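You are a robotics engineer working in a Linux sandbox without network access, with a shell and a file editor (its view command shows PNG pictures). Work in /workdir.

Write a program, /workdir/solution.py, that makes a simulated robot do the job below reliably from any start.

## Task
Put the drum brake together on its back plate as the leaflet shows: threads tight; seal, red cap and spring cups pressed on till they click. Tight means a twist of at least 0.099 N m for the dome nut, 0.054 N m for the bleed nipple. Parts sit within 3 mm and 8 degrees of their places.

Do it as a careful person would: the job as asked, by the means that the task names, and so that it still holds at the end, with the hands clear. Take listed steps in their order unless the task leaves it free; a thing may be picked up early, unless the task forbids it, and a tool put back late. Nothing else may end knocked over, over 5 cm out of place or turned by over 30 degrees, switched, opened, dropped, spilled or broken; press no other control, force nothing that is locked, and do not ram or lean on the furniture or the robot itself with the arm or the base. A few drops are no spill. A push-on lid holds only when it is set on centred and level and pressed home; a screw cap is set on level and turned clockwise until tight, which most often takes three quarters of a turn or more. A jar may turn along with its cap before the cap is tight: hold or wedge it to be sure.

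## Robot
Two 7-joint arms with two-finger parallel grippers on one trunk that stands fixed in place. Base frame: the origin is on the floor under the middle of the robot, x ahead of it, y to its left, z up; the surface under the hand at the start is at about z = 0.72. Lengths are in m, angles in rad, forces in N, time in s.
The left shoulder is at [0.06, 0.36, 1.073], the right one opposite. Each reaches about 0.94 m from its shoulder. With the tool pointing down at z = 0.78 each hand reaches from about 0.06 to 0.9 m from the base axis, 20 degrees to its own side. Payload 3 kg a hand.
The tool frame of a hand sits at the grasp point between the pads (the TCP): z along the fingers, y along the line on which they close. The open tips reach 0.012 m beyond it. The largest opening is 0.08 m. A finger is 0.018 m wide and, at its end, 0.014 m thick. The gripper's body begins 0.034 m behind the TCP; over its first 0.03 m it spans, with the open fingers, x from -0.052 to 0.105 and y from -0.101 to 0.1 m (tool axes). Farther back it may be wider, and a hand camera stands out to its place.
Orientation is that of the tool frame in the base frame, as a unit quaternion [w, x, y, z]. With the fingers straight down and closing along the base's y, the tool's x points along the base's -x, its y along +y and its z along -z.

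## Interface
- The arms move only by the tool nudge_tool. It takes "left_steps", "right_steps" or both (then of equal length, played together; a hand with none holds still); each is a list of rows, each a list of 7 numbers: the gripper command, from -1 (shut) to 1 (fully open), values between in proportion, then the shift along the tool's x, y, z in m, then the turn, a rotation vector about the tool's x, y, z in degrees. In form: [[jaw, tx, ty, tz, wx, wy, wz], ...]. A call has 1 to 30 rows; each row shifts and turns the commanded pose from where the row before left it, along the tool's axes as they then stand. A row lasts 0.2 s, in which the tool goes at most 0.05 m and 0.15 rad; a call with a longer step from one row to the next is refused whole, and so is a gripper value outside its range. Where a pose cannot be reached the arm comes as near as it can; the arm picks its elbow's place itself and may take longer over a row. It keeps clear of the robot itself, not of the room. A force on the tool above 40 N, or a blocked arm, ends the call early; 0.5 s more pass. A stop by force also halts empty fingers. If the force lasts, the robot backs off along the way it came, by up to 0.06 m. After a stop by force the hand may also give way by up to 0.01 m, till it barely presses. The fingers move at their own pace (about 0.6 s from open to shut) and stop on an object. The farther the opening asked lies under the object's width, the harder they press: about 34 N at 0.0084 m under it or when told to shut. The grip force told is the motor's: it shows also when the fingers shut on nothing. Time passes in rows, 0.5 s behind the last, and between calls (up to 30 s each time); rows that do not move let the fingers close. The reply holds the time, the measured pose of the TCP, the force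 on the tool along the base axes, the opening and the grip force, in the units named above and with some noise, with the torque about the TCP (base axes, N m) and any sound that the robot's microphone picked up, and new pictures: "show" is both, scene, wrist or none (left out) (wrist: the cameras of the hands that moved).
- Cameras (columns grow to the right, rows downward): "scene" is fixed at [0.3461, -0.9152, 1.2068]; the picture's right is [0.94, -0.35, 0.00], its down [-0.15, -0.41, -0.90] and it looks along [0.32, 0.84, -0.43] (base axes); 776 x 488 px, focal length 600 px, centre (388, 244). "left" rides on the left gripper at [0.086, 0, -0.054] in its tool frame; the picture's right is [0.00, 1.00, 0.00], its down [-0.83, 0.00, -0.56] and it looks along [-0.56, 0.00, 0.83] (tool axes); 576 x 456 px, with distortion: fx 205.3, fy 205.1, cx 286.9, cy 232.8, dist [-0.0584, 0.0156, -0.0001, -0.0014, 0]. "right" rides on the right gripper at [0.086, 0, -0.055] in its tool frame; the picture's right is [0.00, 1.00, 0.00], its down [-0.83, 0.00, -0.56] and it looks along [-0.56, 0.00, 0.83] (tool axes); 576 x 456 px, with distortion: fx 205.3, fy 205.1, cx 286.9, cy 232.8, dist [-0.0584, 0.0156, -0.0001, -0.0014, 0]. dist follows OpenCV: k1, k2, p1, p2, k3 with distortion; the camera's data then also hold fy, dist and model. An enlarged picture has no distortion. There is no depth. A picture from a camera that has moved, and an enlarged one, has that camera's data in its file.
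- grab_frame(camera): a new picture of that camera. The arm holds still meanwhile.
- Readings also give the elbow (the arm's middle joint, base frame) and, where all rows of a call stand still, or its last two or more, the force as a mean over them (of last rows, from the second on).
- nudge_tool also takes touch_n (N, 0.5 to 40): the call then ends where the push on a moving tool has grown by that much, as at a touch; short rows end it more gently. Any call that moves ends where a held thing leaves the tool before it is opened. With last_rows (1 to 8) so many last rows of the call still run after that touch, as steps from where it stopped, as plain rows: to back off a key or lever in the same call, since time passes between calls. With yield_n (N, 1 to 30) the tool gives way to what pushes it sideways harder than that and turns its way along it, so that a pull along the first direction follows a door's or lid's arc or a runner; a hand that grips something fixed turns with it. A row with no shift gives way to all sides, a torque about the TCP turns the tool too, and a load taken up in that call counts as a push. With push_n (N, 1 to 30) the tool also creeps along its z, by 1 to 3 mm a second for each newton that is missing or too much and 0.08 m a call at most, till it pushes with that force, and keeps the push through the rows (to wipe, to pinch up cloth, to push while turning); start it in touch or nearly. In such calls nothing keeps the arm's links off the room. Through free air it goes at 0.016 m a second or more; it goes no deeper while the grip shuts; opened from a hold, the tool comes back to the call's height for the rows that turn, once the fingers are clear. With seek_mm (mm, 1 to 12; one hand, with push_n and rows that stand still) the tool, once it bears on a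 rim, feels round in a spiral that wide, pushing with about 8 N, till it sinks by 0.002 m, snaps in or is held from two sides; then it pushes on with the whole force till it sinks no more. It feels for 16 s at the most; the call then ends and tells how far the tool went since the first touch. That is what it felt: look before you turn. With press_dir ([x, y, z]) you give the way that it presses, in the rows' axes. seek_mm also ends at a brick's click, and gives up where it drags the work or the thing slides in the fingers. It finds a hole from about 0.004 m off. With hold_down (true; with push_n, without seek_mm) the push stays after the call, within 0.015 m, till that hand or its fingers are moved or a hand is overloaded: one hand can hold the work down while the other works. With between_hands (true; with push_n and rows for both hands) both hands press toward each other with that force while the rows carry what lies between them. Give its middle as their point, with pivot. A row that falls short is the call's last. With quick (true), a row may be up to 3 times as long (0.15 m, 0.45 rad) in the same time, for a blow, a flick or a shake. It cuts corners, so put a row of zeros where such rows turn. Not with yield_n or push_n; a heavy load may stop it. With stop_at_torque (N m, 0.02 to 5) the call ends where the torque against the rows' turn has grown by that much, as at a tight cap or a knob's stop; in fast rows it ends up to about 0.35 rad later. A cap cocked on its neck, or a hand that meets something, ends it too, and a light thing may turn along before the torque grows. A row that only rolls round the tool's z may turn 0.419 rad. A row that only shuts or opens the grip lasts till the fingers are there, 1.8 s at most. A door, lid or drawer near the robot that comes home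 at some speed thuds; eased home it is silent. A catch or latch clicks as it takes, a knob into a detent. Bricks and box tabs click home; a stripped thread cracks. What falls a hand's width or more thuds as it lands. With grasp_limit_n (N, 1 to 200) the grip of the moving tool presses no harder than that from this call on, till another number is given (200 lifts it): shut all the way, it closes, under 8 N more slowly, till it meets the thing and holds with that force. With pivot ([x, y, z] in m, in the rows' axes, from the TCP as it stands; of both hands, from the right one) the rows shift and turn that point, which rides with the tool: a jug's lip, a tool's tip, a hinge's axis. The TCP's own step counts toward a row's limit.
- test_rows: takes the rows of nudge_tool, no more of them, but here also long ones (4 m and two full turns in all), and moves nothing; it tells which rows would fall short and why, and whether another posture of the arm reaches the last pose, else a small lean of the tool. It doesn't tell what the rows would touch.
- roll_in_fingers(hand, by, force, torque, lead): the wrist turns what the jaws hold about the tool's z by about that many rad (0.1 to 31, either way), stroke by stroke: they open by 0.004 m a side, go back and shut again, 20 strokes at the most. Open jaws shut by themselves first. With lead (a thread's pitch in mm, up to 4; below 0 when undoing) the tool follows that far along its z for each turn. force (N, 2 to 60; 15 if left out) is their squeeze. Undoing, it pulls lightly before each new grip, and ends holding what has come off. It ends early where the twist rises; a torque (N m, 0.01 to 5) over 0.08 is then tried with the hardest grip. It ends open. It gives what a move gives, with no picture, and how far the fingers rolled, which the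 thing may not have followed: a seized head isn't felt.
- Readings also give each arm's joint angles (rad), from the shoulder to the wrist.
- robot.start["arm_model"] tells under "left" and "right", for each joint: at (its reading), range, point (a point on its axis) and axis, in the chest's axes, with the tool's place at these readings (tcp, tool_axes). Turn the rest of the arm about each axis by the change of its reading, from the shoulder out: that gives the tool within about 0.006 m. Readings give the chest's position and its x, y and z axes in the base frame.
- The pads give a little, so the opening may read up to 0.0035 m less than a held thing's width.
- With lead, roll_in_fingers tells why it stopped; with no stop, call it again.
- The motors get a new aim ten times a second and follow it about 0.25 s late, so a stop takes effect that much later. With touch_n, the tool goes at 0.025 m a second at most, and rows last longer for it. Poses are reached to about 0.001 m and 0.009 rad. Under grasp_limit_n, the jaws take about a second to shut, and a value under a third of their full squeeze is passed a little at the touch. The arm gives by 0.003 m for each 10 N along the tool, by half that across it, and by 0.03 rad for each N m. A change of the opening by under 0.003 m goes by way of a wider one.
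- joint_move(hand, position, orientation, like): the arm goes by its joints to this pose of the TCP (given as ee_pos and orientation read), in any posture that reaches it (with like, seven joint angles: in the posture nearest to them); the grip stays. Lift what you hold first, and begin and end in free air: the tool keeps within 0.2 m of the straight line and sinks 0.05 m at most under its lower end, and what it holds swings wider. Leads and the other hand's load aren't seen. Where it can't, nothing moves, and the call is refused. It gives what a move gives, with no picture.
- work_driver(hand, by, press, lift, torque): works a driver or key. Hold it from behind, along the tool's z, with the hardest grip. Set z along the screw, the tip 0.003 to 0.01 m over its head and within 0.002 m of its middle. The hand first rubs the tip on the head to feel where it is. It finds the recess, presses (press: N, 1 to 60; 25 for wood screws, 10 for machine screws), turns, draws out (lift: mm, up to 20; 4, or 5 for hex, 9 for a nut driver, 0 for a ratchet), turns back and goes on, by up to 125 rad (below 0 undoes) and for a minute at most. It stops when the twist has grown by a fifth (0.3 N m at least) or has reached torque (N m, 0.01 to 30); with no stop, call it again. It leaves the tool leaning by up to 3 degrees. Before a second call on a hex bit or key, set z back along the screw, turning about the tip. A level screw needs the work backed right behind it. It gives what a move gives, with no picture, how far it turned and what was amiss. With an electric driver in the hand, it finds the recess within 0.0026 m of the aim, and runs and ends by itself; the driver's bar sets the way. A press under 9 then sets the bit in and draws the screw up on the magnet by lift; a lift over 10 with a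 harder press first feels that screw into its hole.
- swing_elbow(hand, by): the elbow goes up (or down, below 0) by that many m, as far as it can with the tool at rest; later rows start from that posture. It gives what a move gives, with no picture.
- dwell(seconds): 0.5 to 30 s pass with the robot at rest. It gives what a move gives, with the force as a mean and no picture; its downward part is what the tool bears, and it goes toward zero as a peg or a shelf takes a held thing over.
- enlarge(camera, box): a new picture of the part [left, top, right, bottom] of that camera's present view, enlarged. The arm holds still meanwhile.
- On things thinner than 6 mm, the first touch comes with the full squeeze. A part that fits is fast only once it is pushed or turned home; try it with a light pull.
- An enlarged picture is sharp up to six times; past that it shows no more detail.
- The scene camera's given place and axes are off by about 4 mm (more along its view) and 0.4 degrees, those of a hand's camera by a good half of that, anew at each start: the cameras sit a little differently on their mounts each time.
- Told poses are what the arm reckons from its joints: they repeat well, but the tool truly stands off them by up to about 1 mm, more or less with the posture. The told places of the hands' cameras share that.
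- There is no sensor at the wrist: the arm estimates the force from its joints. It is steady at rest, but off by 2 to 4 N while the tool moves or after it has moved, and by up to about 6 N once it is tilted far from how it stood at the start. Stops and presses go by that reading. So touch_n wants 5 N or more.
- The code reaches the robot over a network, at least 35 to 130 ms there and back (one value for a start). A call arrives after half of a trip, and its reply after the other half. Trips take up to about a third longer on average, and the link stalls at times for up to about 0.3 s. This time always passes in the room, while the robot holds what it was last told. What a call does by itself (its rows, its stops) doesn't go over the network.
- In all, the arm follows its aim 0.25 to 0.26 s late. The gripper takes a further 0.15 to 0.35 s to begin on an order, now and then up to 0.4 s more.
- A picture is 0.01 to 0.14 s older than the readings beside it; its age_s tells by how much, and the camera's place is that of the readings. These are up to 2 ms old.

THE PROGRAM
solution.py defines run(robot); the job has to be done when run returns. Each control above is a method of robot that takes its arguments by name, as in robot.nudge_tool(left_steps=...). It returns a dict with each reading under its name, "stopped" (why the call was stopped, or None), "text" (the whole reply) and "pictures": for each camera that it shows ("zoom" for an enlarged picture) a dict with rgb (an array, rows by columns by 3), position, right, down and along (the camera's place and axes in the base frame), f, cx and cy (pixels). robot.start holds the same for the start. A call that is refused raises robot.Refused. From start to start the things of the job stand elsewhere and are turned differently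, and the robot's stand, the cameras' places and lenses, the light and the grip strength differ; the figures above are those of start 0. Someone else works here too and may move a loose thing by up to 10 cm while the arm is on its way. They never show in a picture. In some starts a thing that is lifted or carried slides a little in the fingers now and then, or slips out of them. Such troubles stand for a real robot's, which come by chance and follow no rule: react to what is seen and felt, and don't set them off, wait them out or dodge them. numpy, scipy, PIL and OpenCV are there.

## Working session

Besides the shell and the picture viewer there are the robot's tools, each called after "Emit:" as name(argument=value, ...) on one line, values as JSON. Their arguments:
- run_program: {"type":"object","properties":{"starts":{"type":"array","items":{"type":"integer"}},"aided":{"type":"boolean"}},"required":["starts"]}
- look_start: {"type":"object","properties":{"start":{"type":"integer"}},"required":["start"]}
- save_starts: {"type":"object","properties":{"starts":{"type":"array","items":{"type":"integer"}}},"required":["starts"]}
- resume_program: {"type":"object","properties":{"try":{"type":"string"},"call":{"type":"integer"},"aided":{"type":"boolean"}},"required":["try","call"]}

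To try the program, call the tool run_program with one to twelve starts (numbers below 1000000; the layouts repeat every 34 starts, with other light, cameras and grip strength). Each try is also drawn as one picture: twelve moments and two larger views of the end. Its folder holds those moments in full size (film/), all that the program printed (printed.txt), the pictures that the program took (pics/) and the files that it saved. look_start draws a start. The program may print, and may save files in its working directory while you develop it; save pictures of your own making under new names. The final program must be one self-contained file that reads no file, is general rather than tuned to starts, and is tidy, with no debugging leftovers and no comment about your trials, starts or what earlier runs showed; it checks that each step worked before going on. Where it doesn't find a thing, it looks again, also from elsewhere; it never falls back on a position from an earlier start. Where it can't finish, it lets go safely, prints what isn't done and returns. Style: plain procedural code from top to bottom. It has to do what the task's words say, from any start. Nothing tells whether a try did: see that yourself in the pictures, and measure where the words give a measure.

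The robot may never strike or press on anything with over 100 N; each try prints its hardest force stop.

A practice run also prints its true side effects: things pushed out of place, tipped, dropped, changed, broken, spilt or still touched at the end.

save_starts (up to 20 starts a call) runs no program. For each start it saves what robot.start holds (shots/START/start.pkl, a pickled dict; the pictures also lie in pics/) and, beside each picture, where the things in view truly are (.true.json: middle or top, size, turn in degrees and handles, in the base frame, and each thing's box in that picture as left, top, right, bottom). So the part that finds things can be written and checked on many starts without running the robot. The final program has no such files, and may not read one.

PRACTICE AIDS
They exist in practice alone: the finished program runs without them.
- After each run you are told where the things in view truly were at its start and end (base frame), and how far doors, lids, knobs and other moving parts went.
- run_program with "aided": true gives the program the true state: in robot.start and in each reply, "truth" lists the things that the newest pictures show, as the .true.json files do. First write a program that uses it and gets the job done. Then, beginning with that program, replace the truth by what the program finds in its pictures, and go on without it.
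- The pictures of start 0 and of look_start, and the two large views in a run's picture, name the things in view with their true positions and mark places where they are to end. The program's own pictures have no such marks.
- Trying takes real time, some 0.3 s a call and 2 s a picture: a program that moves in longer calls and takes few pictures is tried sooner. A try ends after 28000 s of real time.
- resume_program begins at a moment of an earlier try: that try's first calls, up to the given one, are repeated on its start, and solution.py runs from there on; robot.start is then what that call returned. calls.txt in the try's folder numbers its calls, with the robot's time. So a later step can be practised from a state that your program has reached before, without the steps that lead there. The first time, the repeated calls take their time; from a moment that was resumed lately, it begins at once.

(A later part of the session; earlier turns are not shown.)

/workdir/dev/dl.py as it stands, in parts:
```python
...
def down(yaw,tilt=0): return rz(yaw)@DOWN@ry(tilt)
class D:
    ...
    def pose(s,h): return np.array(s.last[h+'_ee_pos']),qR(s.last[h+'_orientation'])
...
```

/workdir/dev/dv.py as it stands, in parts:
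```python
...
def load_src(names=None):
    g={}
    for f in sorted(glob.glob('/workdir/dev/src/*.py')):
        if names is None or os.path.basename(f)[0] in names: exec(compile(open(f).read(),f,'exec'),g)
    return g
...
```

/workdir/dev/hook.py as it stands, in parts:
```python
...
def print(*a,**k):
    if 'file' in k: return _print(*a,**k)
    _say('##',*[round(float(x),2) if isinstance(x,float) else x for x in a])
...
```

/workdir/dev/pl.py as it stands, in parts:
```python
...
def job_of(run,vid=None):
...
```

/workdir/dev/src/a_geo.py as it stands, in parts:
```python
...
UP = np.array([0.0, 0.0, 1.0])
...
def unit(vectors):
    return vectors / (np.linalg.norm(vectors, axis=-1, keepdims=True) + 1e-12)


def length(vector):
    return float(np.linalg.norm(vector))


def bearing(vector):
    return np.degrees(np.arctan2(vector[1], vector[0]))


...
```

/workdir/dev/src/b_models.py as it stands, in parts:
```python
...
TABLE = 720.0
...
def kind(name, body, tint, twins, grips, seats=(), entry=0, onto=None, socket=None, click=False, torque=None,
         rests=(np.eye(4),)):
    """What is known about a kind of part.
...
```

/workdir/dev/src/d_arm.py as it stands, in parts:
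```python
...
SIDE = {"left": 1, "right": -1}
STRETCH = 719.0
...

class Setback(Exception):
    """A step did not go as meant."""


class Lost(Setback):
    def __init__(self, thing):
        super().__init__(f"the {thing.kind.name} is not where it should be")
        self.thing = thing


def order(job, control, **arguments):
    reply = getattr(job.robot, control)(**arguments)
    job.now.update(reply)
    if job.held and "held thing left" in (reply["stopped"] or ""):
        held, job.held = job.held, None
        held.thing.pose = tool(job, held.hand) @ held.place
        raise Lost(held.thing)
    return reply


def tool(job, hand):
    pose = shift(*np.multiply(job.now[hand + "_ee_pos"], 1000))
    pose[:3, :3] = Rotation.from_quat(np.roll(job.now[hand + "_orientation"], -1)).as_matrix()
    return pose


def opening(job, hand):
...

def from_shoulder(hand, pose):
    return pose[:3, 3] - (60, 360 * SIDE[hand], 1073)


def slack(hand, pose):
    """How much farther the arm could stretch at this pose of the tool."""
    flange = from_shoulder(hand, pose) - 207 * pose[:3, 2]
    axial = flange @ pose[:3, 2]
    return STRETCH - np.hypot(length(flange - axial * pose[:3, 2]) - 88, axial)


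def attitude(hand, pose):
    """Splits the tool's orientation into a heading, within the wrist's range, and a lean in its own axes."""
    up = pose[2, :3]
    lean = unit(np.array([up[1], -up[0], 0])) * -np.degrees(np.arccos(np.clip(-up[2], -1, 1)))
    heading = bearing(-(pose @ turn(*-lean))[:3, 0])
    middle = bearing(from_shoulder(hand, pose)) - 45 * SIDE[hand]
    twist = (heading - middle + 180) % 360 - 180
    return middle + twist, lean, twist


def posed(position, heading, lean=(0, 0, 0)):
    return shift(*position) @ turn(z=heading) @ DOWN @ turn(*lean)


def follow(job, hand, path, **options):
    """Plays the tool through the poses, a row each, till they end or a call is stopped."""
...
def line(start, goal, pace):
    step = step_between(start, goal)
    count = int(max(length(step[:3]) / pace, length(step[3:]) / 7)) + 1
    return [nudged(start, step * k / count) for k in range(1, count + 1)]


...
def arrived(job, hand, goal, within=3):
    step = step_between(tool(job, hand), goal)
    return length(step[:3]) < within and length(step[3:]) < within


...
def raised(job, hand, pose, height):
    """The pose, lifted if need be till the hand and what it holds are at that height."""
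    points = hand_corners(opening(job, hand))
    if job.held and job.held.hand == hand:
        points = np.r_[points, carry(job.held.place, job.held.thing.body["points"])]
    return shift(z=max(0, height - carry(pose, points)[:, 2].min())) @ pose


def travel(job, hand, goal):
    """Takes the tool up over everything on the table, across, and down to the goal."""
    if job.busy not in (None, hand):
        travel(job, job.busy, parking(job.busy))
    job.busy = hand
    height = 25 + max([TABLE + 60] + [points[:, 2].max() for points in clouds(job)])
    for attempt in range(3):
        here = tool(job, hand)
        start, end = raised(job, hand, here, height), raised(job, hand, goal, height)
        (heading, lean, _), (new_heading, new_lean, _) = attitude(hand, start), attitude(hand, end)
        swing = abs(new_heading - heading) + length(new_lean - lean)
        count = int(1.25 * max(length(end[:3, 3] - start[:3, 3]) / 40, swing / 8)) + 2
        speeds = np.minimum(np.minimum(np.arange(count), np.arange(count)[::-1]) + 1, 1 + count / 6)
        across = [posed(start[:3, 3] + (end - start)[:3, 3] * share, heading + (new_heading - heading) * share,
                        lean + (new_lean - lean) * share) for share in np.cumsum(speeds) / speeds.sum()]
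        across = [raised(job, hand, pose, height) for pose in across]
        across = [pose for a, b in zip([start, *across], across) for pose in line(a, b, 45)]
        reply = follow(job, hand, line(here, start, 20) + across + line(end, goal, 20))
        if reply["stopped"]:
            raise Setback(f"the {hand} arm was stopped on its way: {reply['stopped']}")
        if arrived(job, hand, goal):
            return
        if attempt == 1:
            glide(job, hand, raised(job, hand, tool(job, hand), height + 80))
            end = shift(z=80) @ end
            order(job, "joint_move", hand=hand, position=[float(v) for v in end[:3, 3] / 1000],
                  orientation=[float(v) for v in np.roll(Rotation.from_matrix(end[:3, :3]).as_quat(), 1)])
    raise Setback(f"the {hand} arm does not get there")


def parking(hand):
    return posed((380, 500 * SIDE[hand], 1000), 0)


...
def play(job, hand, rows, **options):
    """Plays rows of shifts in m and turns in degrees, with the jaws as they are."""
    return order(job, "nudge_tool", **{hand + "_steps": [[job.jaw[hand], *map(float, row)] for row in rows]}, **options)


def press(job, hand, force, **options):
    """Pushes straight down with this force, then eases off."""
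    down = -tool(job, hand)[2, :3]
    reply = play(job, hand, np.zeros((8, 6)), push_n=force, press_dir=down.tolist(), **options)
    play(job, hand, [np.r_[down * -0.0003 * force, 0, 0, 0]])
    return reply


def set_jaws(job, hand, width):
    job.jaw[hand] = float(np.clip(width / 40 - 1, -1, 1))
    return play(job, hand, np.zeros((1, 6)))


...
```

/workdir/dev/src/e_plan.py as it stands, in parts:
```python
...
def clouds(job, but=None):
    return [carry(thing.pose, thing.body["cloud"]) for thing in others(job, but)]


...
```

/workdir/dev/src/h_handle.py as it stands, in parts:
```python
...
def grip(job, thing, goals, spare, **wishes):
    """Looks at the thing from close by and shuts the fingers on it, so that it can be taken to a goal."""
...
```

```bash
cd /workdir/dev; cp -r src src_018
python3 - <<'E'
import re
p='/workdir/dev/src/d_arm.py'; s=open(p).read()
a=s.index('class Setback'); b=s.index('def tool(')
s=s[:a]+'''class Setback(Exception):
    """A step did not go as meant."""


def lose(thing):
    thing.missing = True
    raise Setback(f"the {thing.kind.name} is not where it should be")


def order(job, control, **arguments):
    """Calls the robot, keeps its readings, and notes clicks and a part that slips out."""
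    try:
        reply = getattr(job.robot, control)(**arguments)
    except job.robot.Refused as refusal:
        raise Setback(f"the robot refused a move: {refusal}")
    job.now.update(reply)
    sounds = [line for line in reply["text"].splitlines() if line.startswith("heard")]
    job.clicked |= any("snap" in sound or "click" in sound for sound in sounds)
    if job.held and "held thing left" in (reply["stopped"] or ""):
        held, job.held = job.held, None
        held.thing.pose = tool(job, held.hand) @ held.place
        lose(held.thing)
    return reply


'''+s[b:]
a=s.index('def from_shoulder'); b=s.index('def posed(')
s=s[:a]+'''def from_shoulder(hand, pose):
    return pose[..., :3, 3] - (60, 360 * SIDE[hand], 1073)


def slack(hand, pose):
    """How much farther the arm could stretch at these poses of the tool."""
    axis = pose[..., :3, 2]
    flange = from_shoulder(hand, pose) - 207 * axis
    axial = np.sum(flange * axis, -1)
    return STRETCH - np.hypot(np.linalg.norm(flange - axial[..., None] * axis, axis=-1) - 88, axial)


def attitude(hand, pose):
    """Splits the tool's orientation into a heading and a lean in its own axes; also gives the wrist's twist."""
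    up = pose[..., 2, :3]
    lean = unit(np.cross(UP, up)) * np.degrees(np.arccos(np.clip(-up[..., 2:], -1, 1)))
    heading = np.degrees(np.arctan2(-pose[..., 1, 0] - pose[..., 0, 1], pose[..., 1, 1] - pose[..., 0, 0]))
    middle = bearing(from_shoulder(hand, pose)) - 45 * SIDE[hand]
    twist = (heading - middle + 180) % 360 - 180
    return middle + twist, lean, twist


'''+s[b:]
a=s.index('def travel('); b=s.index('def parking(')
s=s[:a]+'''def overhead_path(job, hand, goal):
    """Poses that lead up over everything on the table, across, and down to the goal."""
    height = 25 + max([TABLE + 60] + [points[:, 2].max() for points in clouds(job)])
    here = tool(job, hand)
    start, end = raised(job, hand, here, height), raised(job, hand, goal, height)
    (heading, lean, _), (new_heading, new_lean, _) = attitude(hand, start), attitude(hand, end)
    swing = abs(new_heading - heading) + length(new_lean - lean)
    count = int(1.25 * max(length(end[:3, 3] - start[:3, 3]) / 40, swing / 8)) + 2
    speeds = np.minimum(np.minimum(np.arange(count), np.arange(count)[::-1]) + 1, 1 + count / 6)
    across = [posed(start[:3, 3] + (end - start)[:3, 3] * share, heading + (new_heading - heading) * share,
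                    lean + (new_lean - lean) * share) for share in np.cumsum(speeds) / speeds.sum()]
    across = [raised(job, hand, pose, height) for pose in across]
    across = [pose for a, b in zip([start, *across], across) for pose in line(a, b, 45)]
    return line(here, start, 20) + across + line(end, goal, 20)


def travel(job, hand, goal):
    """Takes the tool to the goal, once the other arm is out of the way."""
    if job.busy not in (None, hand):
        travel(job, job.busy, parking(job.busy))
    job.busy = hand
    for attempt in range(4):
        if attempt == 2:
            renew_posture(job, hand)
        if follow(job, hand, overhead_path(job, hand, goal))["stopped"]:
            raise Setback(f"the {hand} arm was stopped on its way: {job.now['stopped']}")
        if abs(job.now[hand + "_joint angles"][2]) > 1:
            order(job, "swing_elbow", hand=hand, by=0.3)
        if arrived(job, hand, goal):
            return
    raise Setback(f"the {hand} arm does not get there")


def renew_posture(job, hand):
    """Unwinds an arm that has come to the end of a joint, high over the table."""
    goal = posed((560, 360 * SIDE[hand], 1040), 0)
    follow(job, hand, overhead_path(job, hand, goal))
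    order(job, "joint_move", hand=hand, position=(goal[:3, 3] / 1000).tolist(), orientation=[0.0, 0.0, 1.0, 0.0],
          like=[0.0, 0.0, 0.0, 2.1, 0.0, 1.0, 0.0])


'''+s[b:]
s=s.replace('''def set_jaws(job, hand, width):
    job.jaw[hand] = float(np.clip(width / 40 - 1, -1, 1))
    return play(job, hand, np.zeros((1, 6)))
''','''def set_jaws(job, hand, width, squeeze=200):
    job.jaw[hand] = float(np.clip(width / 40 - 1, -1, 1))
    if play(job, hand, np.zeros((1, 6)), grasp_limit_n=squeeze)["stopped"]:
        play(job, hand, np.zeros((1, 6)))
''')
s=s.replace('''    reply = play(job, hand, np.zeros((8, 6)), push_n=force, press_dir=down.tolist(), **options)
    play(job, hand, [np.r_[down * -0.0003 * force, 0, 0, 0]])
    return reply
''','''    play(job, hand, np.zeros((8, 6)), push_n=force, press_dir=down.tolist(), **options)
    play(job, hand, [np.r_[down * -0.0002 * force, 0, 0, 0]])
''')
open(p,'w').write(s)
p='/workdir/dev/src/a_geo.py'; s=open(p).read()
s=s.replace("return np.degrees(np.arctan2(vector[1], vector[0]))","return np.degrees(np.arctan2(vector[..., 1], vector[..., 0]))")
open(p,'w').write(s)
E
cat > t18.py <<'E'
from dv import *
new=load_src('abcd')
old={}
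for f in sorted(glob.glob('src_018/[abcd]*.py')): exec(open(f).read(),old)
rng=np.random.default_rng(0)
for i in range(5):
    P=new['posed']((600,rng.uniform(-200,200),800),rng.uniform(0,360),np.r_[rng.uniform(-40,40,2),0])
    print(old['attitude']('left',P),new['attitude']('left',P),old['slack']('right',P)-new['slack']('right',P[None]))
E
python3 t18.py; grep -n "Refused" /workdir/runs/018_start3/printed.txt | head -3
```

```text
(np.float64(97.1232169549933), array([-36.72, -38.68,  -0.  ]), np.float64(171.59893980488505)) (np.float64(97.1232169549933), array([-36.72, -38.68,   0.  ]), np.float64(171.59893980488505)) [0.]
(np.float64(-31.407992180020216), array([ 8.53, 18.36, -0.  ]), np.float64(37.08247901861483)) (np.float64(-31.407992180020216), array([ 8.53, 18.36, -0.  ]), np.float64(37.08247901861483)) [0.]
(np.float64(-23.373927436403477), array([ 25.27, -39.78,  -0.  ]), np.float64(54.015147528895284)) (np.float64(-23.373927436403477), array([ 25.27, -39.78,   0.  ]), np.float64(54.015147528895284)) [0.]
(np.float64(12.090807109967187), array([ 18.37, -25.95,  -0.  ]), np.float64(78.9871242072565)) (np.float64(12.090807109967187), array([ 18.37, -25.95,   0.  ]), np.float64(78.9871242072565)) [0.]
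(np.float64(-165.07396071032701), array([-16.02,  -6.19,  -0.  ]), np.float64(-98.3889539043661)) (np.float64(-165.07396071032701), array([-16.02,  -6.19,   0.  ]), np.float64(-98.3889539043661)) [0.]
13:Refused: it found no way there; nothing moved
```

```bash
cd /workdir/dev; ls; wc -l src/*.py; cat src/a_geo.py src/b_models.py
```

```text
D.pkl
F.pkl
__pycache__
aided.py
build.py
dl.py
dv.py
exp.py
hook.py
kin.py
m.png
m2.png
m3.png
md.py
mont.py
mounts.pkl
pl.py
res.py
scenes0.png
scenes12.png
scenes16.png
scenes4.png
scenes8.png
sh.py
src
src_018
t1.py
t10.py
t11.py
t12.py
t13.py
t14.py
t15.py
t16.py
t17.py
t18.py
t2.py
t3.py
t4.py
t5.py
t6.py
t7.py
t8.py
t9.py
tr.py
  171 src/a_geo.py
  135 src/b_models.py
  143 src/c_see.py
  229 src/d_arm.py
  122 src/e_plan.py
  105 src/f_watch.py
  146 src/h_handle.py
  124 src/i_fit.py
   88 src/k_run.py
 1263 total
from types import SimpleNamespace

import cv2
import numpy as np
from scipy.spatial import cKDTree
from scipy.spatial.transform import Rotation

# ---------------------------------------------------------------- poses

UP = np.array([0.0, 0.0, 1.0])


def shift(x=0.0, y=0.0, z=0.0):
    pose = np.eye(4)
    pose[:3, 3] = x, y, z
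    return pose


def turn(x=0.0, y=0.0, z=0.0):
    """The pose that turns by a rotation vector in degrees."""
    pose = np.eye(4)
    pose[:3, :3] = cv2.Rodrigues(np.radians([x, y, z]))[0]
    return pose


def inverse(pose):
    return np.linalg.inv(pose)


def carry(pose, points):
    return np.asarray(points) @ pose[:3, :3].T + pose[:3, 3]


def turn_of(pose):
    return np.degrees(Rotation.from_matrix(pose[:3, :3]).as_rotvec())


def nudged(pose, step):
    """The pose shifted by step[:3] and turned about its own origin by step[3:], in base axes."""
    moved = turn(*step[3:]) @ pose
    moved[:3, 3] = pose[:3, 3] + step[:3]
    return moved


def step_between(pose, goal):
    return np.r_[goal[:3, 3] - pose[:3, 3], turn_of(goal @ inverse(pose))]


def unit(vectors):
    return vectors / (np.linalg.norm(vectors, axis=-1, keepdims=True) + 1e-12)


def length(vector):
    return float(np.linalg.norm(vector))


def bearing(vector):
    return np.degrees(np.arctan2(vector[..., 1], vector[..., 0]))


def angle_between(a, b):
    return np.degrees(np.arccos(np.clip(unit(a) @ unit(b), -1, 1)))


# ---------------------------------------------------------------- solids

GRAIN = 0.1


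def arc(radius, start, end, count, centre=(0, 0)):
    angles = np.radians(np.linspace(start, end, count))
    return np.c_[np.cos(angles), np.sin(angles)] * radius + centre


def circle(radius, centre=(0, 0), sides=24):
    return arc(radius, 0, 360, sides + 1, centre)[:-1]


def section(loops):
    """A raster of the area inside the first loop and outside the others."""
    corner = np.min(loops[0], 0) - 0.5
    columns, rows = np.ceil((np.max(loops[0], 0) + 0.5 - corner) / GRAIN).astype(int)
    raster = np.zeros((rows, columns), np.uint8)
    cv2.fillPoly(raster, [np.round((loop - corner) / GRAIN).astype(np.int32) for loop in loops], 1)
    return cv2.erode(raster, np.ones((3, 3), np.uint8)) > 0, corner


def turned(profile, at=np.eye(4), sides=24):
    """A solid of revolution; the profile lists (radius, height) from the underside round to the top."""
    profile = np.array(profile, float)
    outline = circle(1, sides=sides)
    skin = np.array([np.c_[outline * radius, np.full(sides, height)] for radius, height in profile])
    raster, corner = section([np.r_[[[-0.4, profile[0, 1]]], profile, [[-0.4, profile[-1, 1]]]]])
    return dict(round=True, skins=[skin], raster=raster, corner=corner, at=at)


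def slab(outline, low, high, holes=(), at=np.eye(4)):
    """An outline with holes, drawn up from one height to another."""
    loops = [np.array(loop, float) for loop in (outline, *holes)]
    skins = []
    for index, loop in enumerate(loops):
        if (cv2.contourArea(loop.astype(np.float32), True) > 0) != (index == 0):
            loop = loop[::-1]
        skins.append(np.array([np.c_[loop, np.full(len(loop), height)] for height in (low, high)]))
    raster, corner = section(loops)
    return dict(round=False, skins=skins, raster=raster, corner=corner, at=at)


def block(x0, x1, y0, y1, z0, z1, holes=(), at=np.eye(4)):
    return slab([(x0, y0), (x1, y0), (x1, y1), (x0, y1)], z0, z1, holes, at)


def shape(solids, pitch):
    """A body made of solids, with points every `pitch` along the borders between its facets."""
    borders = []
    for solid in solids:
        corners = np.concatenate([skin.reshape(-1, 3) for skin in solid["skins"]])
        solid["bounds"] = corners.min(0), corners.max(0)
        for skin in solid["skins"]:
            beside = np.roll(skin, -1, 1)
            facets = unit(np.cross(beside[1:] - skin[:-1], skin[1:] - beside[:-1]))
            lid = np.broadcast_to(UP, facets[:1].shape)
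            rings = skin, beside, np.r_[-lid, facets], np.r_[facets, lid]
            ribs = skin[:-1], skin[1:], np.roll(facets, 1, 1), facets
            for lines in rings, ribs:
                start, end, one, other = (part.reshape(-1, 3) for part in lines)
                spans = np.linalg.norm(end - start, axis=1)
                if lines is rings:
                    reach = np.r_[0, np.cumsum(spans)]
                    marks = np.arange(pitch / 2, reach[-1], pitch)
                    line = np.searchsorted(reach, marks) - 1
                    share = (marks - reach[line]) / spans[line]
                else:
                    counts = np.round(spans / pitch).astype(int)
                    line = np.repeat(np.arange(len(spans)), counts)
                    share = (np.arange(len(line)) - (np.cumsum(counts) - counts)[line] + 0.5) / counts[line]
                axes = solid["at"][:3, :3].T
                points = carry(solid["at"], start[line] + (end - start)[line] * share[:, None])
                borders.append([points, unit(end - start)[line] @ axes, one[line] @ axes, other[line] @ axes])
    points, along, one, other = (np.concatenate(column) for column in zip(*borders))
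    body = dict(solids=solids)
    lifted = points + 0.25 * unit(one + other)
    bare = ~inside(body, lifted)
    body.update(points=points[bare], lifted=lifted[bare], along=along[bare], one=one[bare], other=other[bare])
    body["sharp"] = np.sum(one * other, 1)[bare] < 0.87
    body["radius"] = np.linalg.norm(points, axis=1).max()
    skin = np.concatenate([body["points"], *(faces(solid) for solid in solids if not solid["round"])])
    body["cloud"] = skin[np.unique(np.round(skin / max(1.5, 2 * pitch)), axis=0, return_index=True)[1]]
    return body


def faces(solid):
    """Points on the two flat faces of a slab."""
    flat = np.argwhere(solid["raster"][::20, ::20])[:, ::-1] * 20 * GRAIN + solid["corner"]
    return np.concatenate([carry(solid["at"], np.c_[flat, np.full(len(flat), z)]) for _, _, z in solid["bounds"]])


def inside(body, points):
    within = np.zeros(len(points), bool)
    for solid in body["solids"]:
        local = (points - solid["at"][:3, 3]) @ solid["at"][:3, :3]
        low, high = solid["bounds"]
        near = np.flatnonzero((local[:, 2] > low[2] + GRAIN) & (local[:, 2] < high[2] - GRAIN)
                              & (local[:, 0] > low[0]) & (local[:, 0] < high[0])
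                              & (local[:, 1] > low[1]) & (local[:, 1] < high[1]))
        x, y, z = local[near].T
        flat = np.c_[np.hypot(x, y), z] if solid["round"] else np.c_[x, y]
        column, row = np.round((flat - solid["corner"]) / GRAIN).astype(int).T
        within[near] |= solid["raster"][row, np.minimum(column, solid["raster"].shape[1] - 1)]
    return within

# ---------------------------------------------------------------- the parts

TABLE = 720.0
DOWN = turn(y=180)
TIP = 12.0
STUDS = [(-21, -63), (21, -63)]
PINS = [(-66, 0), (66, 0)]
BOARD_TOP, PLATE_FLOOR, PLATE_RADIUS = 9.0, 21.0, 98.0

PLATE = shape([
    turned([(97.9, 17.2), (97.9, 26.8), (94, 26.8), (94, 17.2)], sides=36),
    slab(circle(96, sides=36), 17.2, PLATE_FLOOR, [circle(3.5, (x, 64)) for x in (-12, 12)]),
    turned([(30, 21), (30, 30.1), (29.1, 31), (22.9, 31), (22, 30.1), (22, 25.6), (12, 25.6), (12, 21)], sides=32),
    *[turned([(2.4, 21), (2.4, 57.3), (1.7, 58)], shift(*pin), 16) for pin in PINS],
    *[turned([(7.9, 21), (7.9, 33.6), (4.8, 33.6), (4.8, 40), (4, 41), (4, 47), (3.2, 47.8)], shift(*stud))
      for stud in STUDS]], 1.0)

SPRING_BOARD = shape([
    block(-124, 124, -89, 89, 0, BOARD_TOP), block(57, 101, 49, 71, 9, 19), block(-11, 1, 53.5, 65.5, 9, 19),
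    block(59, 107, -2, 6, 9, 19),
    *[turned([(3.3, 9), (3.3, 14)], shift(x, y), 12) for x in (-93, -31) for y in (0, -59)],
    *[turned([(4.5, 9), (4.5, 15)], shift(x, -59), 12) for x in (31, 93)]], 2.0)

SHOE_BOARD = shape([block(-139, 139, -94.5, 94.5, 0, BOARD_TOP),
                    *[block(99, 117, y - 9, y + 9, 9, 23, [circle(3.4, (108, y))]) for y in (-52, 52)]], 2.0)

SEAL = shape([turned([(20.9, -6), (21.7, -5.2), (21.7, 5.2), (20.9, 6), (18.7, 6), (17.9, 5.2), (17.9, 0.6),
                      (12.9, 0.5), (12.9, -5.3), (13.2, -6)], sides=32)], 0.8)

BARREL_END = [(12.9, 21.7), (11.9, 21.7), (11.9, 26), (7.9, 31), (5, 31), (5, 34)]
CYLINDER = shape([
    turned([(r, -z) for r, z in BARREL_END[::-1]] + BARREL_END, shift(z=3) @ turn(y=90)),
    turned([(8, 3), (8, 21.2), (7.2, 22), (4.1, 22), (3.3, 21.2), (3.3, 8)]),
    block(-19.6, 19.6, -10.8, 10.8, -13.7, -2),
    *[turned([(2, -22), (2.8, -21.2), (2.8, -13.7)], shift(x), 16) for x in (-12, 12)]], 0.7)

NIPPLE = shape([turned([(2.4, -11.5), (3, -10.9), (3, -5.8)]), slab(circle(6.95, sides=6), -5.8, 1.6),
                turned([(5.8, 1), (5.8, 2.5), (3.5, 2.5), (3.5, 10.5), (2.5, 11.5)])], 0.35)

CAP = shape([turned([(6.05, -7), (6.4, -6.65), (6.4, 5), (4.1, 7)])], 0.35)

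NUT = shape([slab(circle(8.15, sides=6), -8.5, 0.8),
             turned([(6.8, 0.4), (6.8, 1.9), (6.27, 1.9), (5.55, 4.8), (3.2, 7), (0.2, 8.5)])], 0.35)

SPRING = shape([turned([*arc(0.92, -90, 0, 5, (5.64, -6)), *arc(0.92, 0, 180, 9, (5.64, 6)),
                        *arc(0.92, 180, 270, 5, (5.64, -6))])], 0.35)

CUP = shape([turned([(8.65, -4), (9, -3.65), (9, 3.65), (8.65, 4), (7.9, 4), (7.55, 3.65), (7.55, -1.8),
                     (3.3, -1.8), (2.7, -2.4), (2.7, -4)])], 0.4)

LINK = shape([slab([*arc(9.85, -90, 0, 6, (22.85, -1.05)), *arc(9.85, 0, 90, 6, (22.85, 1.05)),
                    *arc(5.2, 90, 180, 6, (-27.45, 5.7)), *arc(5.2, 180, 270, 6, (-27.45, -5.7))],
                   -1.9, 1.9, [circle(5.68, (x, 0)) for x in (-21, 21)])], 0.6)

SHOE_HUB = shift(-46, 3)
SHOE = shape([
    slab([(41.5, -67.5), (23.9, -76.3), (12.3, -73.9), (7.5, -63.1), (12.3, -54.2), (35, -38.8), (49.8, -16.1),
          (50.7, 13), (36.1, 38.2), (36.2, 70.4), *arc(80, 54.8, -48.1, 14)],
         -2, 2, [circle(5.75, STUDS[1]), circle(3.43, PINS[1]), circle(3.43, (52.1, 34.1))], SHOE_HUB),
    slab([*arc(79.43, -48.1, 54.8, 20), *arc(81.05, 54.8, -48.1, 20)], -14.75, 14.75, at=SHOE_HUB),
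    slab([*arc(81.05, -46, 52.7, 20), *arc(84.97, 52.7, -46, 20)], -14.6, 14.6, at=SHOE_HUB)], 1.0)

STRUT = shape([turned([(5, -43.7), (5, 43.7)], turn(y=90)), turned([(9.8, -2.05), (9.8, 2.05)], turn(y=90)),
               *[block(41.3, 60, -5.8, 5.8, -4.8, -1.7, at=turn(z=end)) for end in (0, 180)],
               *[turned([(2.2, -13), (2.9, -12.3), (2.9, -4.8)], shift(x), 16) for x in (-52.1, 52.1)]], 0.7)


def finger_solids(at):
    """One finger, with the face of its pad at y = 0."""
    side = [(8.8, -5.5), *arc(4.4, 0, 90, 5, (4.4, 7.5)), *arc(4.4, 90, 180, 5, (-4.4, 7.5)), (-8.8, -5.5)]
    shank = [(7.62, 0), (15.47, 0), (25.43, -17), (17.7, -17)]
    return [slab(side, -9.37, 0, at=at @ turn(x=90)), slab(side, -14.26, -9.37, at=at @ turn(x=90)),
            *[slab(shank, low, high, at=at @ shift(8.8 * s, 0, -5.7) @ turn(y=-4.5 * s) @ turn(z=90) @ turn(x=90))
              for s, low, high in ((1, -12, 0), (-1, 0, 12))]]


FINGER = shape(finger_solids(np.eye(4)), 0.8)
OPEN_FINGERS = shape([solid for side in (0, 180) for solid in finger_solids(turn(z=side) @ shift(y=39.85))], 0.4)

# The hand behind the fingertips, with some room around it: x, y and z ranges in the tool frame.
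HAND_BOXES = np.array([(-26, 26, -106, 106, -62, -30), (-36, 36, -108, 108, -110, -62),
                       (-56, -30, -30, 30, -105, -56), (78, 98, -18, 18, -70, -43), (70, 112, -18, 18, -95, -56),
                       (-65, 85, -65, 65, -260, -95)], float).reshape(-1, 3, 2)


def pinch(x=0.0, y=0.0, z=0.0, yaw=0.0):
    """A place to grip from above; the jaws close along y once it is turned by the yaw."""
    return shift(x, y, z) @ turn(z=yaw) @ DOWN


def spins(count):
    return [turn(z=angle) for angle in np.arange(count) * 360 / count]


def kind(name, body, tint, twins, grips, seats=(), entry=0, onto=None, socket=None, click=False, torque=None,
         rests=(np.eye(4),)):
    """What is known about a kind of part.

    tint: its colour. twins: turns that leave it the same. grips: (pinch, width, depths of the tips past it, cost).
    seats: its places in the plate's frame. entry: how far above the seat it meets its mate.
    onto, socket: the part that it goes into, if not the plate, and where.
    click, torque: how it is made fast. rests: the ways in which it lies on a flat, the handiest first.
    """
    return SimpleNamespace(**locals())


GREY, BRASS, WOOD = (0.02, 0.01), (0.11, 0.28), (0.11, 0.15)
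ROUND = spins(24)
ENDS_AND_SIDE = [turn(x=roll) for roll in (0, 90, 180)]
RIM_GRIPS = [(SHOE_HUB @ turn(z=angle) @ turn(x=side) @ pinch(82.2, 0, 9, yaw), 5.6, [5.5], abs(angle + 10) / 25)
             for angle in (-14, -24, 14) for side in (0, 180) for yaw in (90, 270)]

BACK_PLATE = kind("back plate", PLATE, GREY, spins(1), [(pinch(z=26, yaw=yaw), 60, [3], 0) for yaw in range(0, 360, 15)])

STEPS = [
    kind("hub seal", SEAL, (0.4, 0.1), ROUND, [(pinch(0, 19.2, 4.6), 4.8, [3], 0)], [shift(z=32.3)], 4.8, click=True,
         rests=ENDS_AND_SIDE),
    kind("wheel cylinder", CYLINDER, GREY, spins(2), [(pinch(z=3), 26, [7], 0), (pinch(z=3, yaw=90), 68, [6], 3)],
         [shift(0, 64, 35.5)], 8.3, rests=[turn(x=roll) for roll in (0, 83)]),
    kind("bleed nipple", NIPPLE, GREY, spins(6), [(pinch(z=-1.5), 12, [2.8], 0), (pinch(z=-1.5, yaw=30), 14, [2.8], 2)],
         [shift(0, 64, 64.8)], 4.2, CYLINDER, (0, 0, 22), torque=0.054, rests=ENDS_AND_SIDE[:2]),
    kind("dust cap", CAP, (0.6, 0), ROUND, [(pinch(), 12.8, [5, 3.5], 0)], [shift(0, 64, 73.5)], 9, CYLINDER, (0, 0, 22),
         click=True, rests=ENDS_AND_SIDE),
    kind("brake shoe", SHOE, GREY, spins(1), RIM_GRIPS,
         [shift(z=36.4) @ turn(y=side) @ inverse(SHOE_HUB) for side in (0, 180)], 24.2, rests=ENDS_AND_SIDE[::2]),
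    kind("anchor link", LINK, GREY, [np.eye(4), turn(x=180)], [(pinch(yaw=yaw), 22, [4, 1.2], 0) for yaw in (0, 180)],
         [shift(0, -63, 40.5)], 10),
    kind("dome nut", NUT, BRASS, spins(6), [(pinch(z=-3.5), 14, [3.5], 0), (pinch(z=-3.5, yaw=30), 16.3, [3.5], 2)],
         [shift(*stud, 51.6) for stud in STUDS], 5.3, torque=0.099, rests=ENDS_AND_SIDE[:2]),
    kind("adjuster strut", STRUT, BRASS, spins(2), [(pinch(yaw=90), 4, [-5.5], 0)], [shift(0, 34.1, 43.2)], 8.2,
         SHOE, carry(SHOE_HUB, (52.1, 34.1, 0)), rests=[turn(x=roll) for roll in (0, 50, 100, 140, 180)]),
    kind("steady spring", SPRING, (-0.1, -0.3), [spin @ turn(y=end) for spin in ROUND for end in (0, 180)],
         [(pinch(z=1), 13, [4], 0)], [shift(*pin, 45.4) for pin in PINS], 19.6, rests=ENDS_AND_SIDE[:2]),
    kind("spring cup", CUP, GREY, ROUND, [(pinch(), 18, [3], 0)], [shift(*pin, 56) for pin in PINS], 6, click=True,
         rests=ENDS_AND_SIDE)]
```

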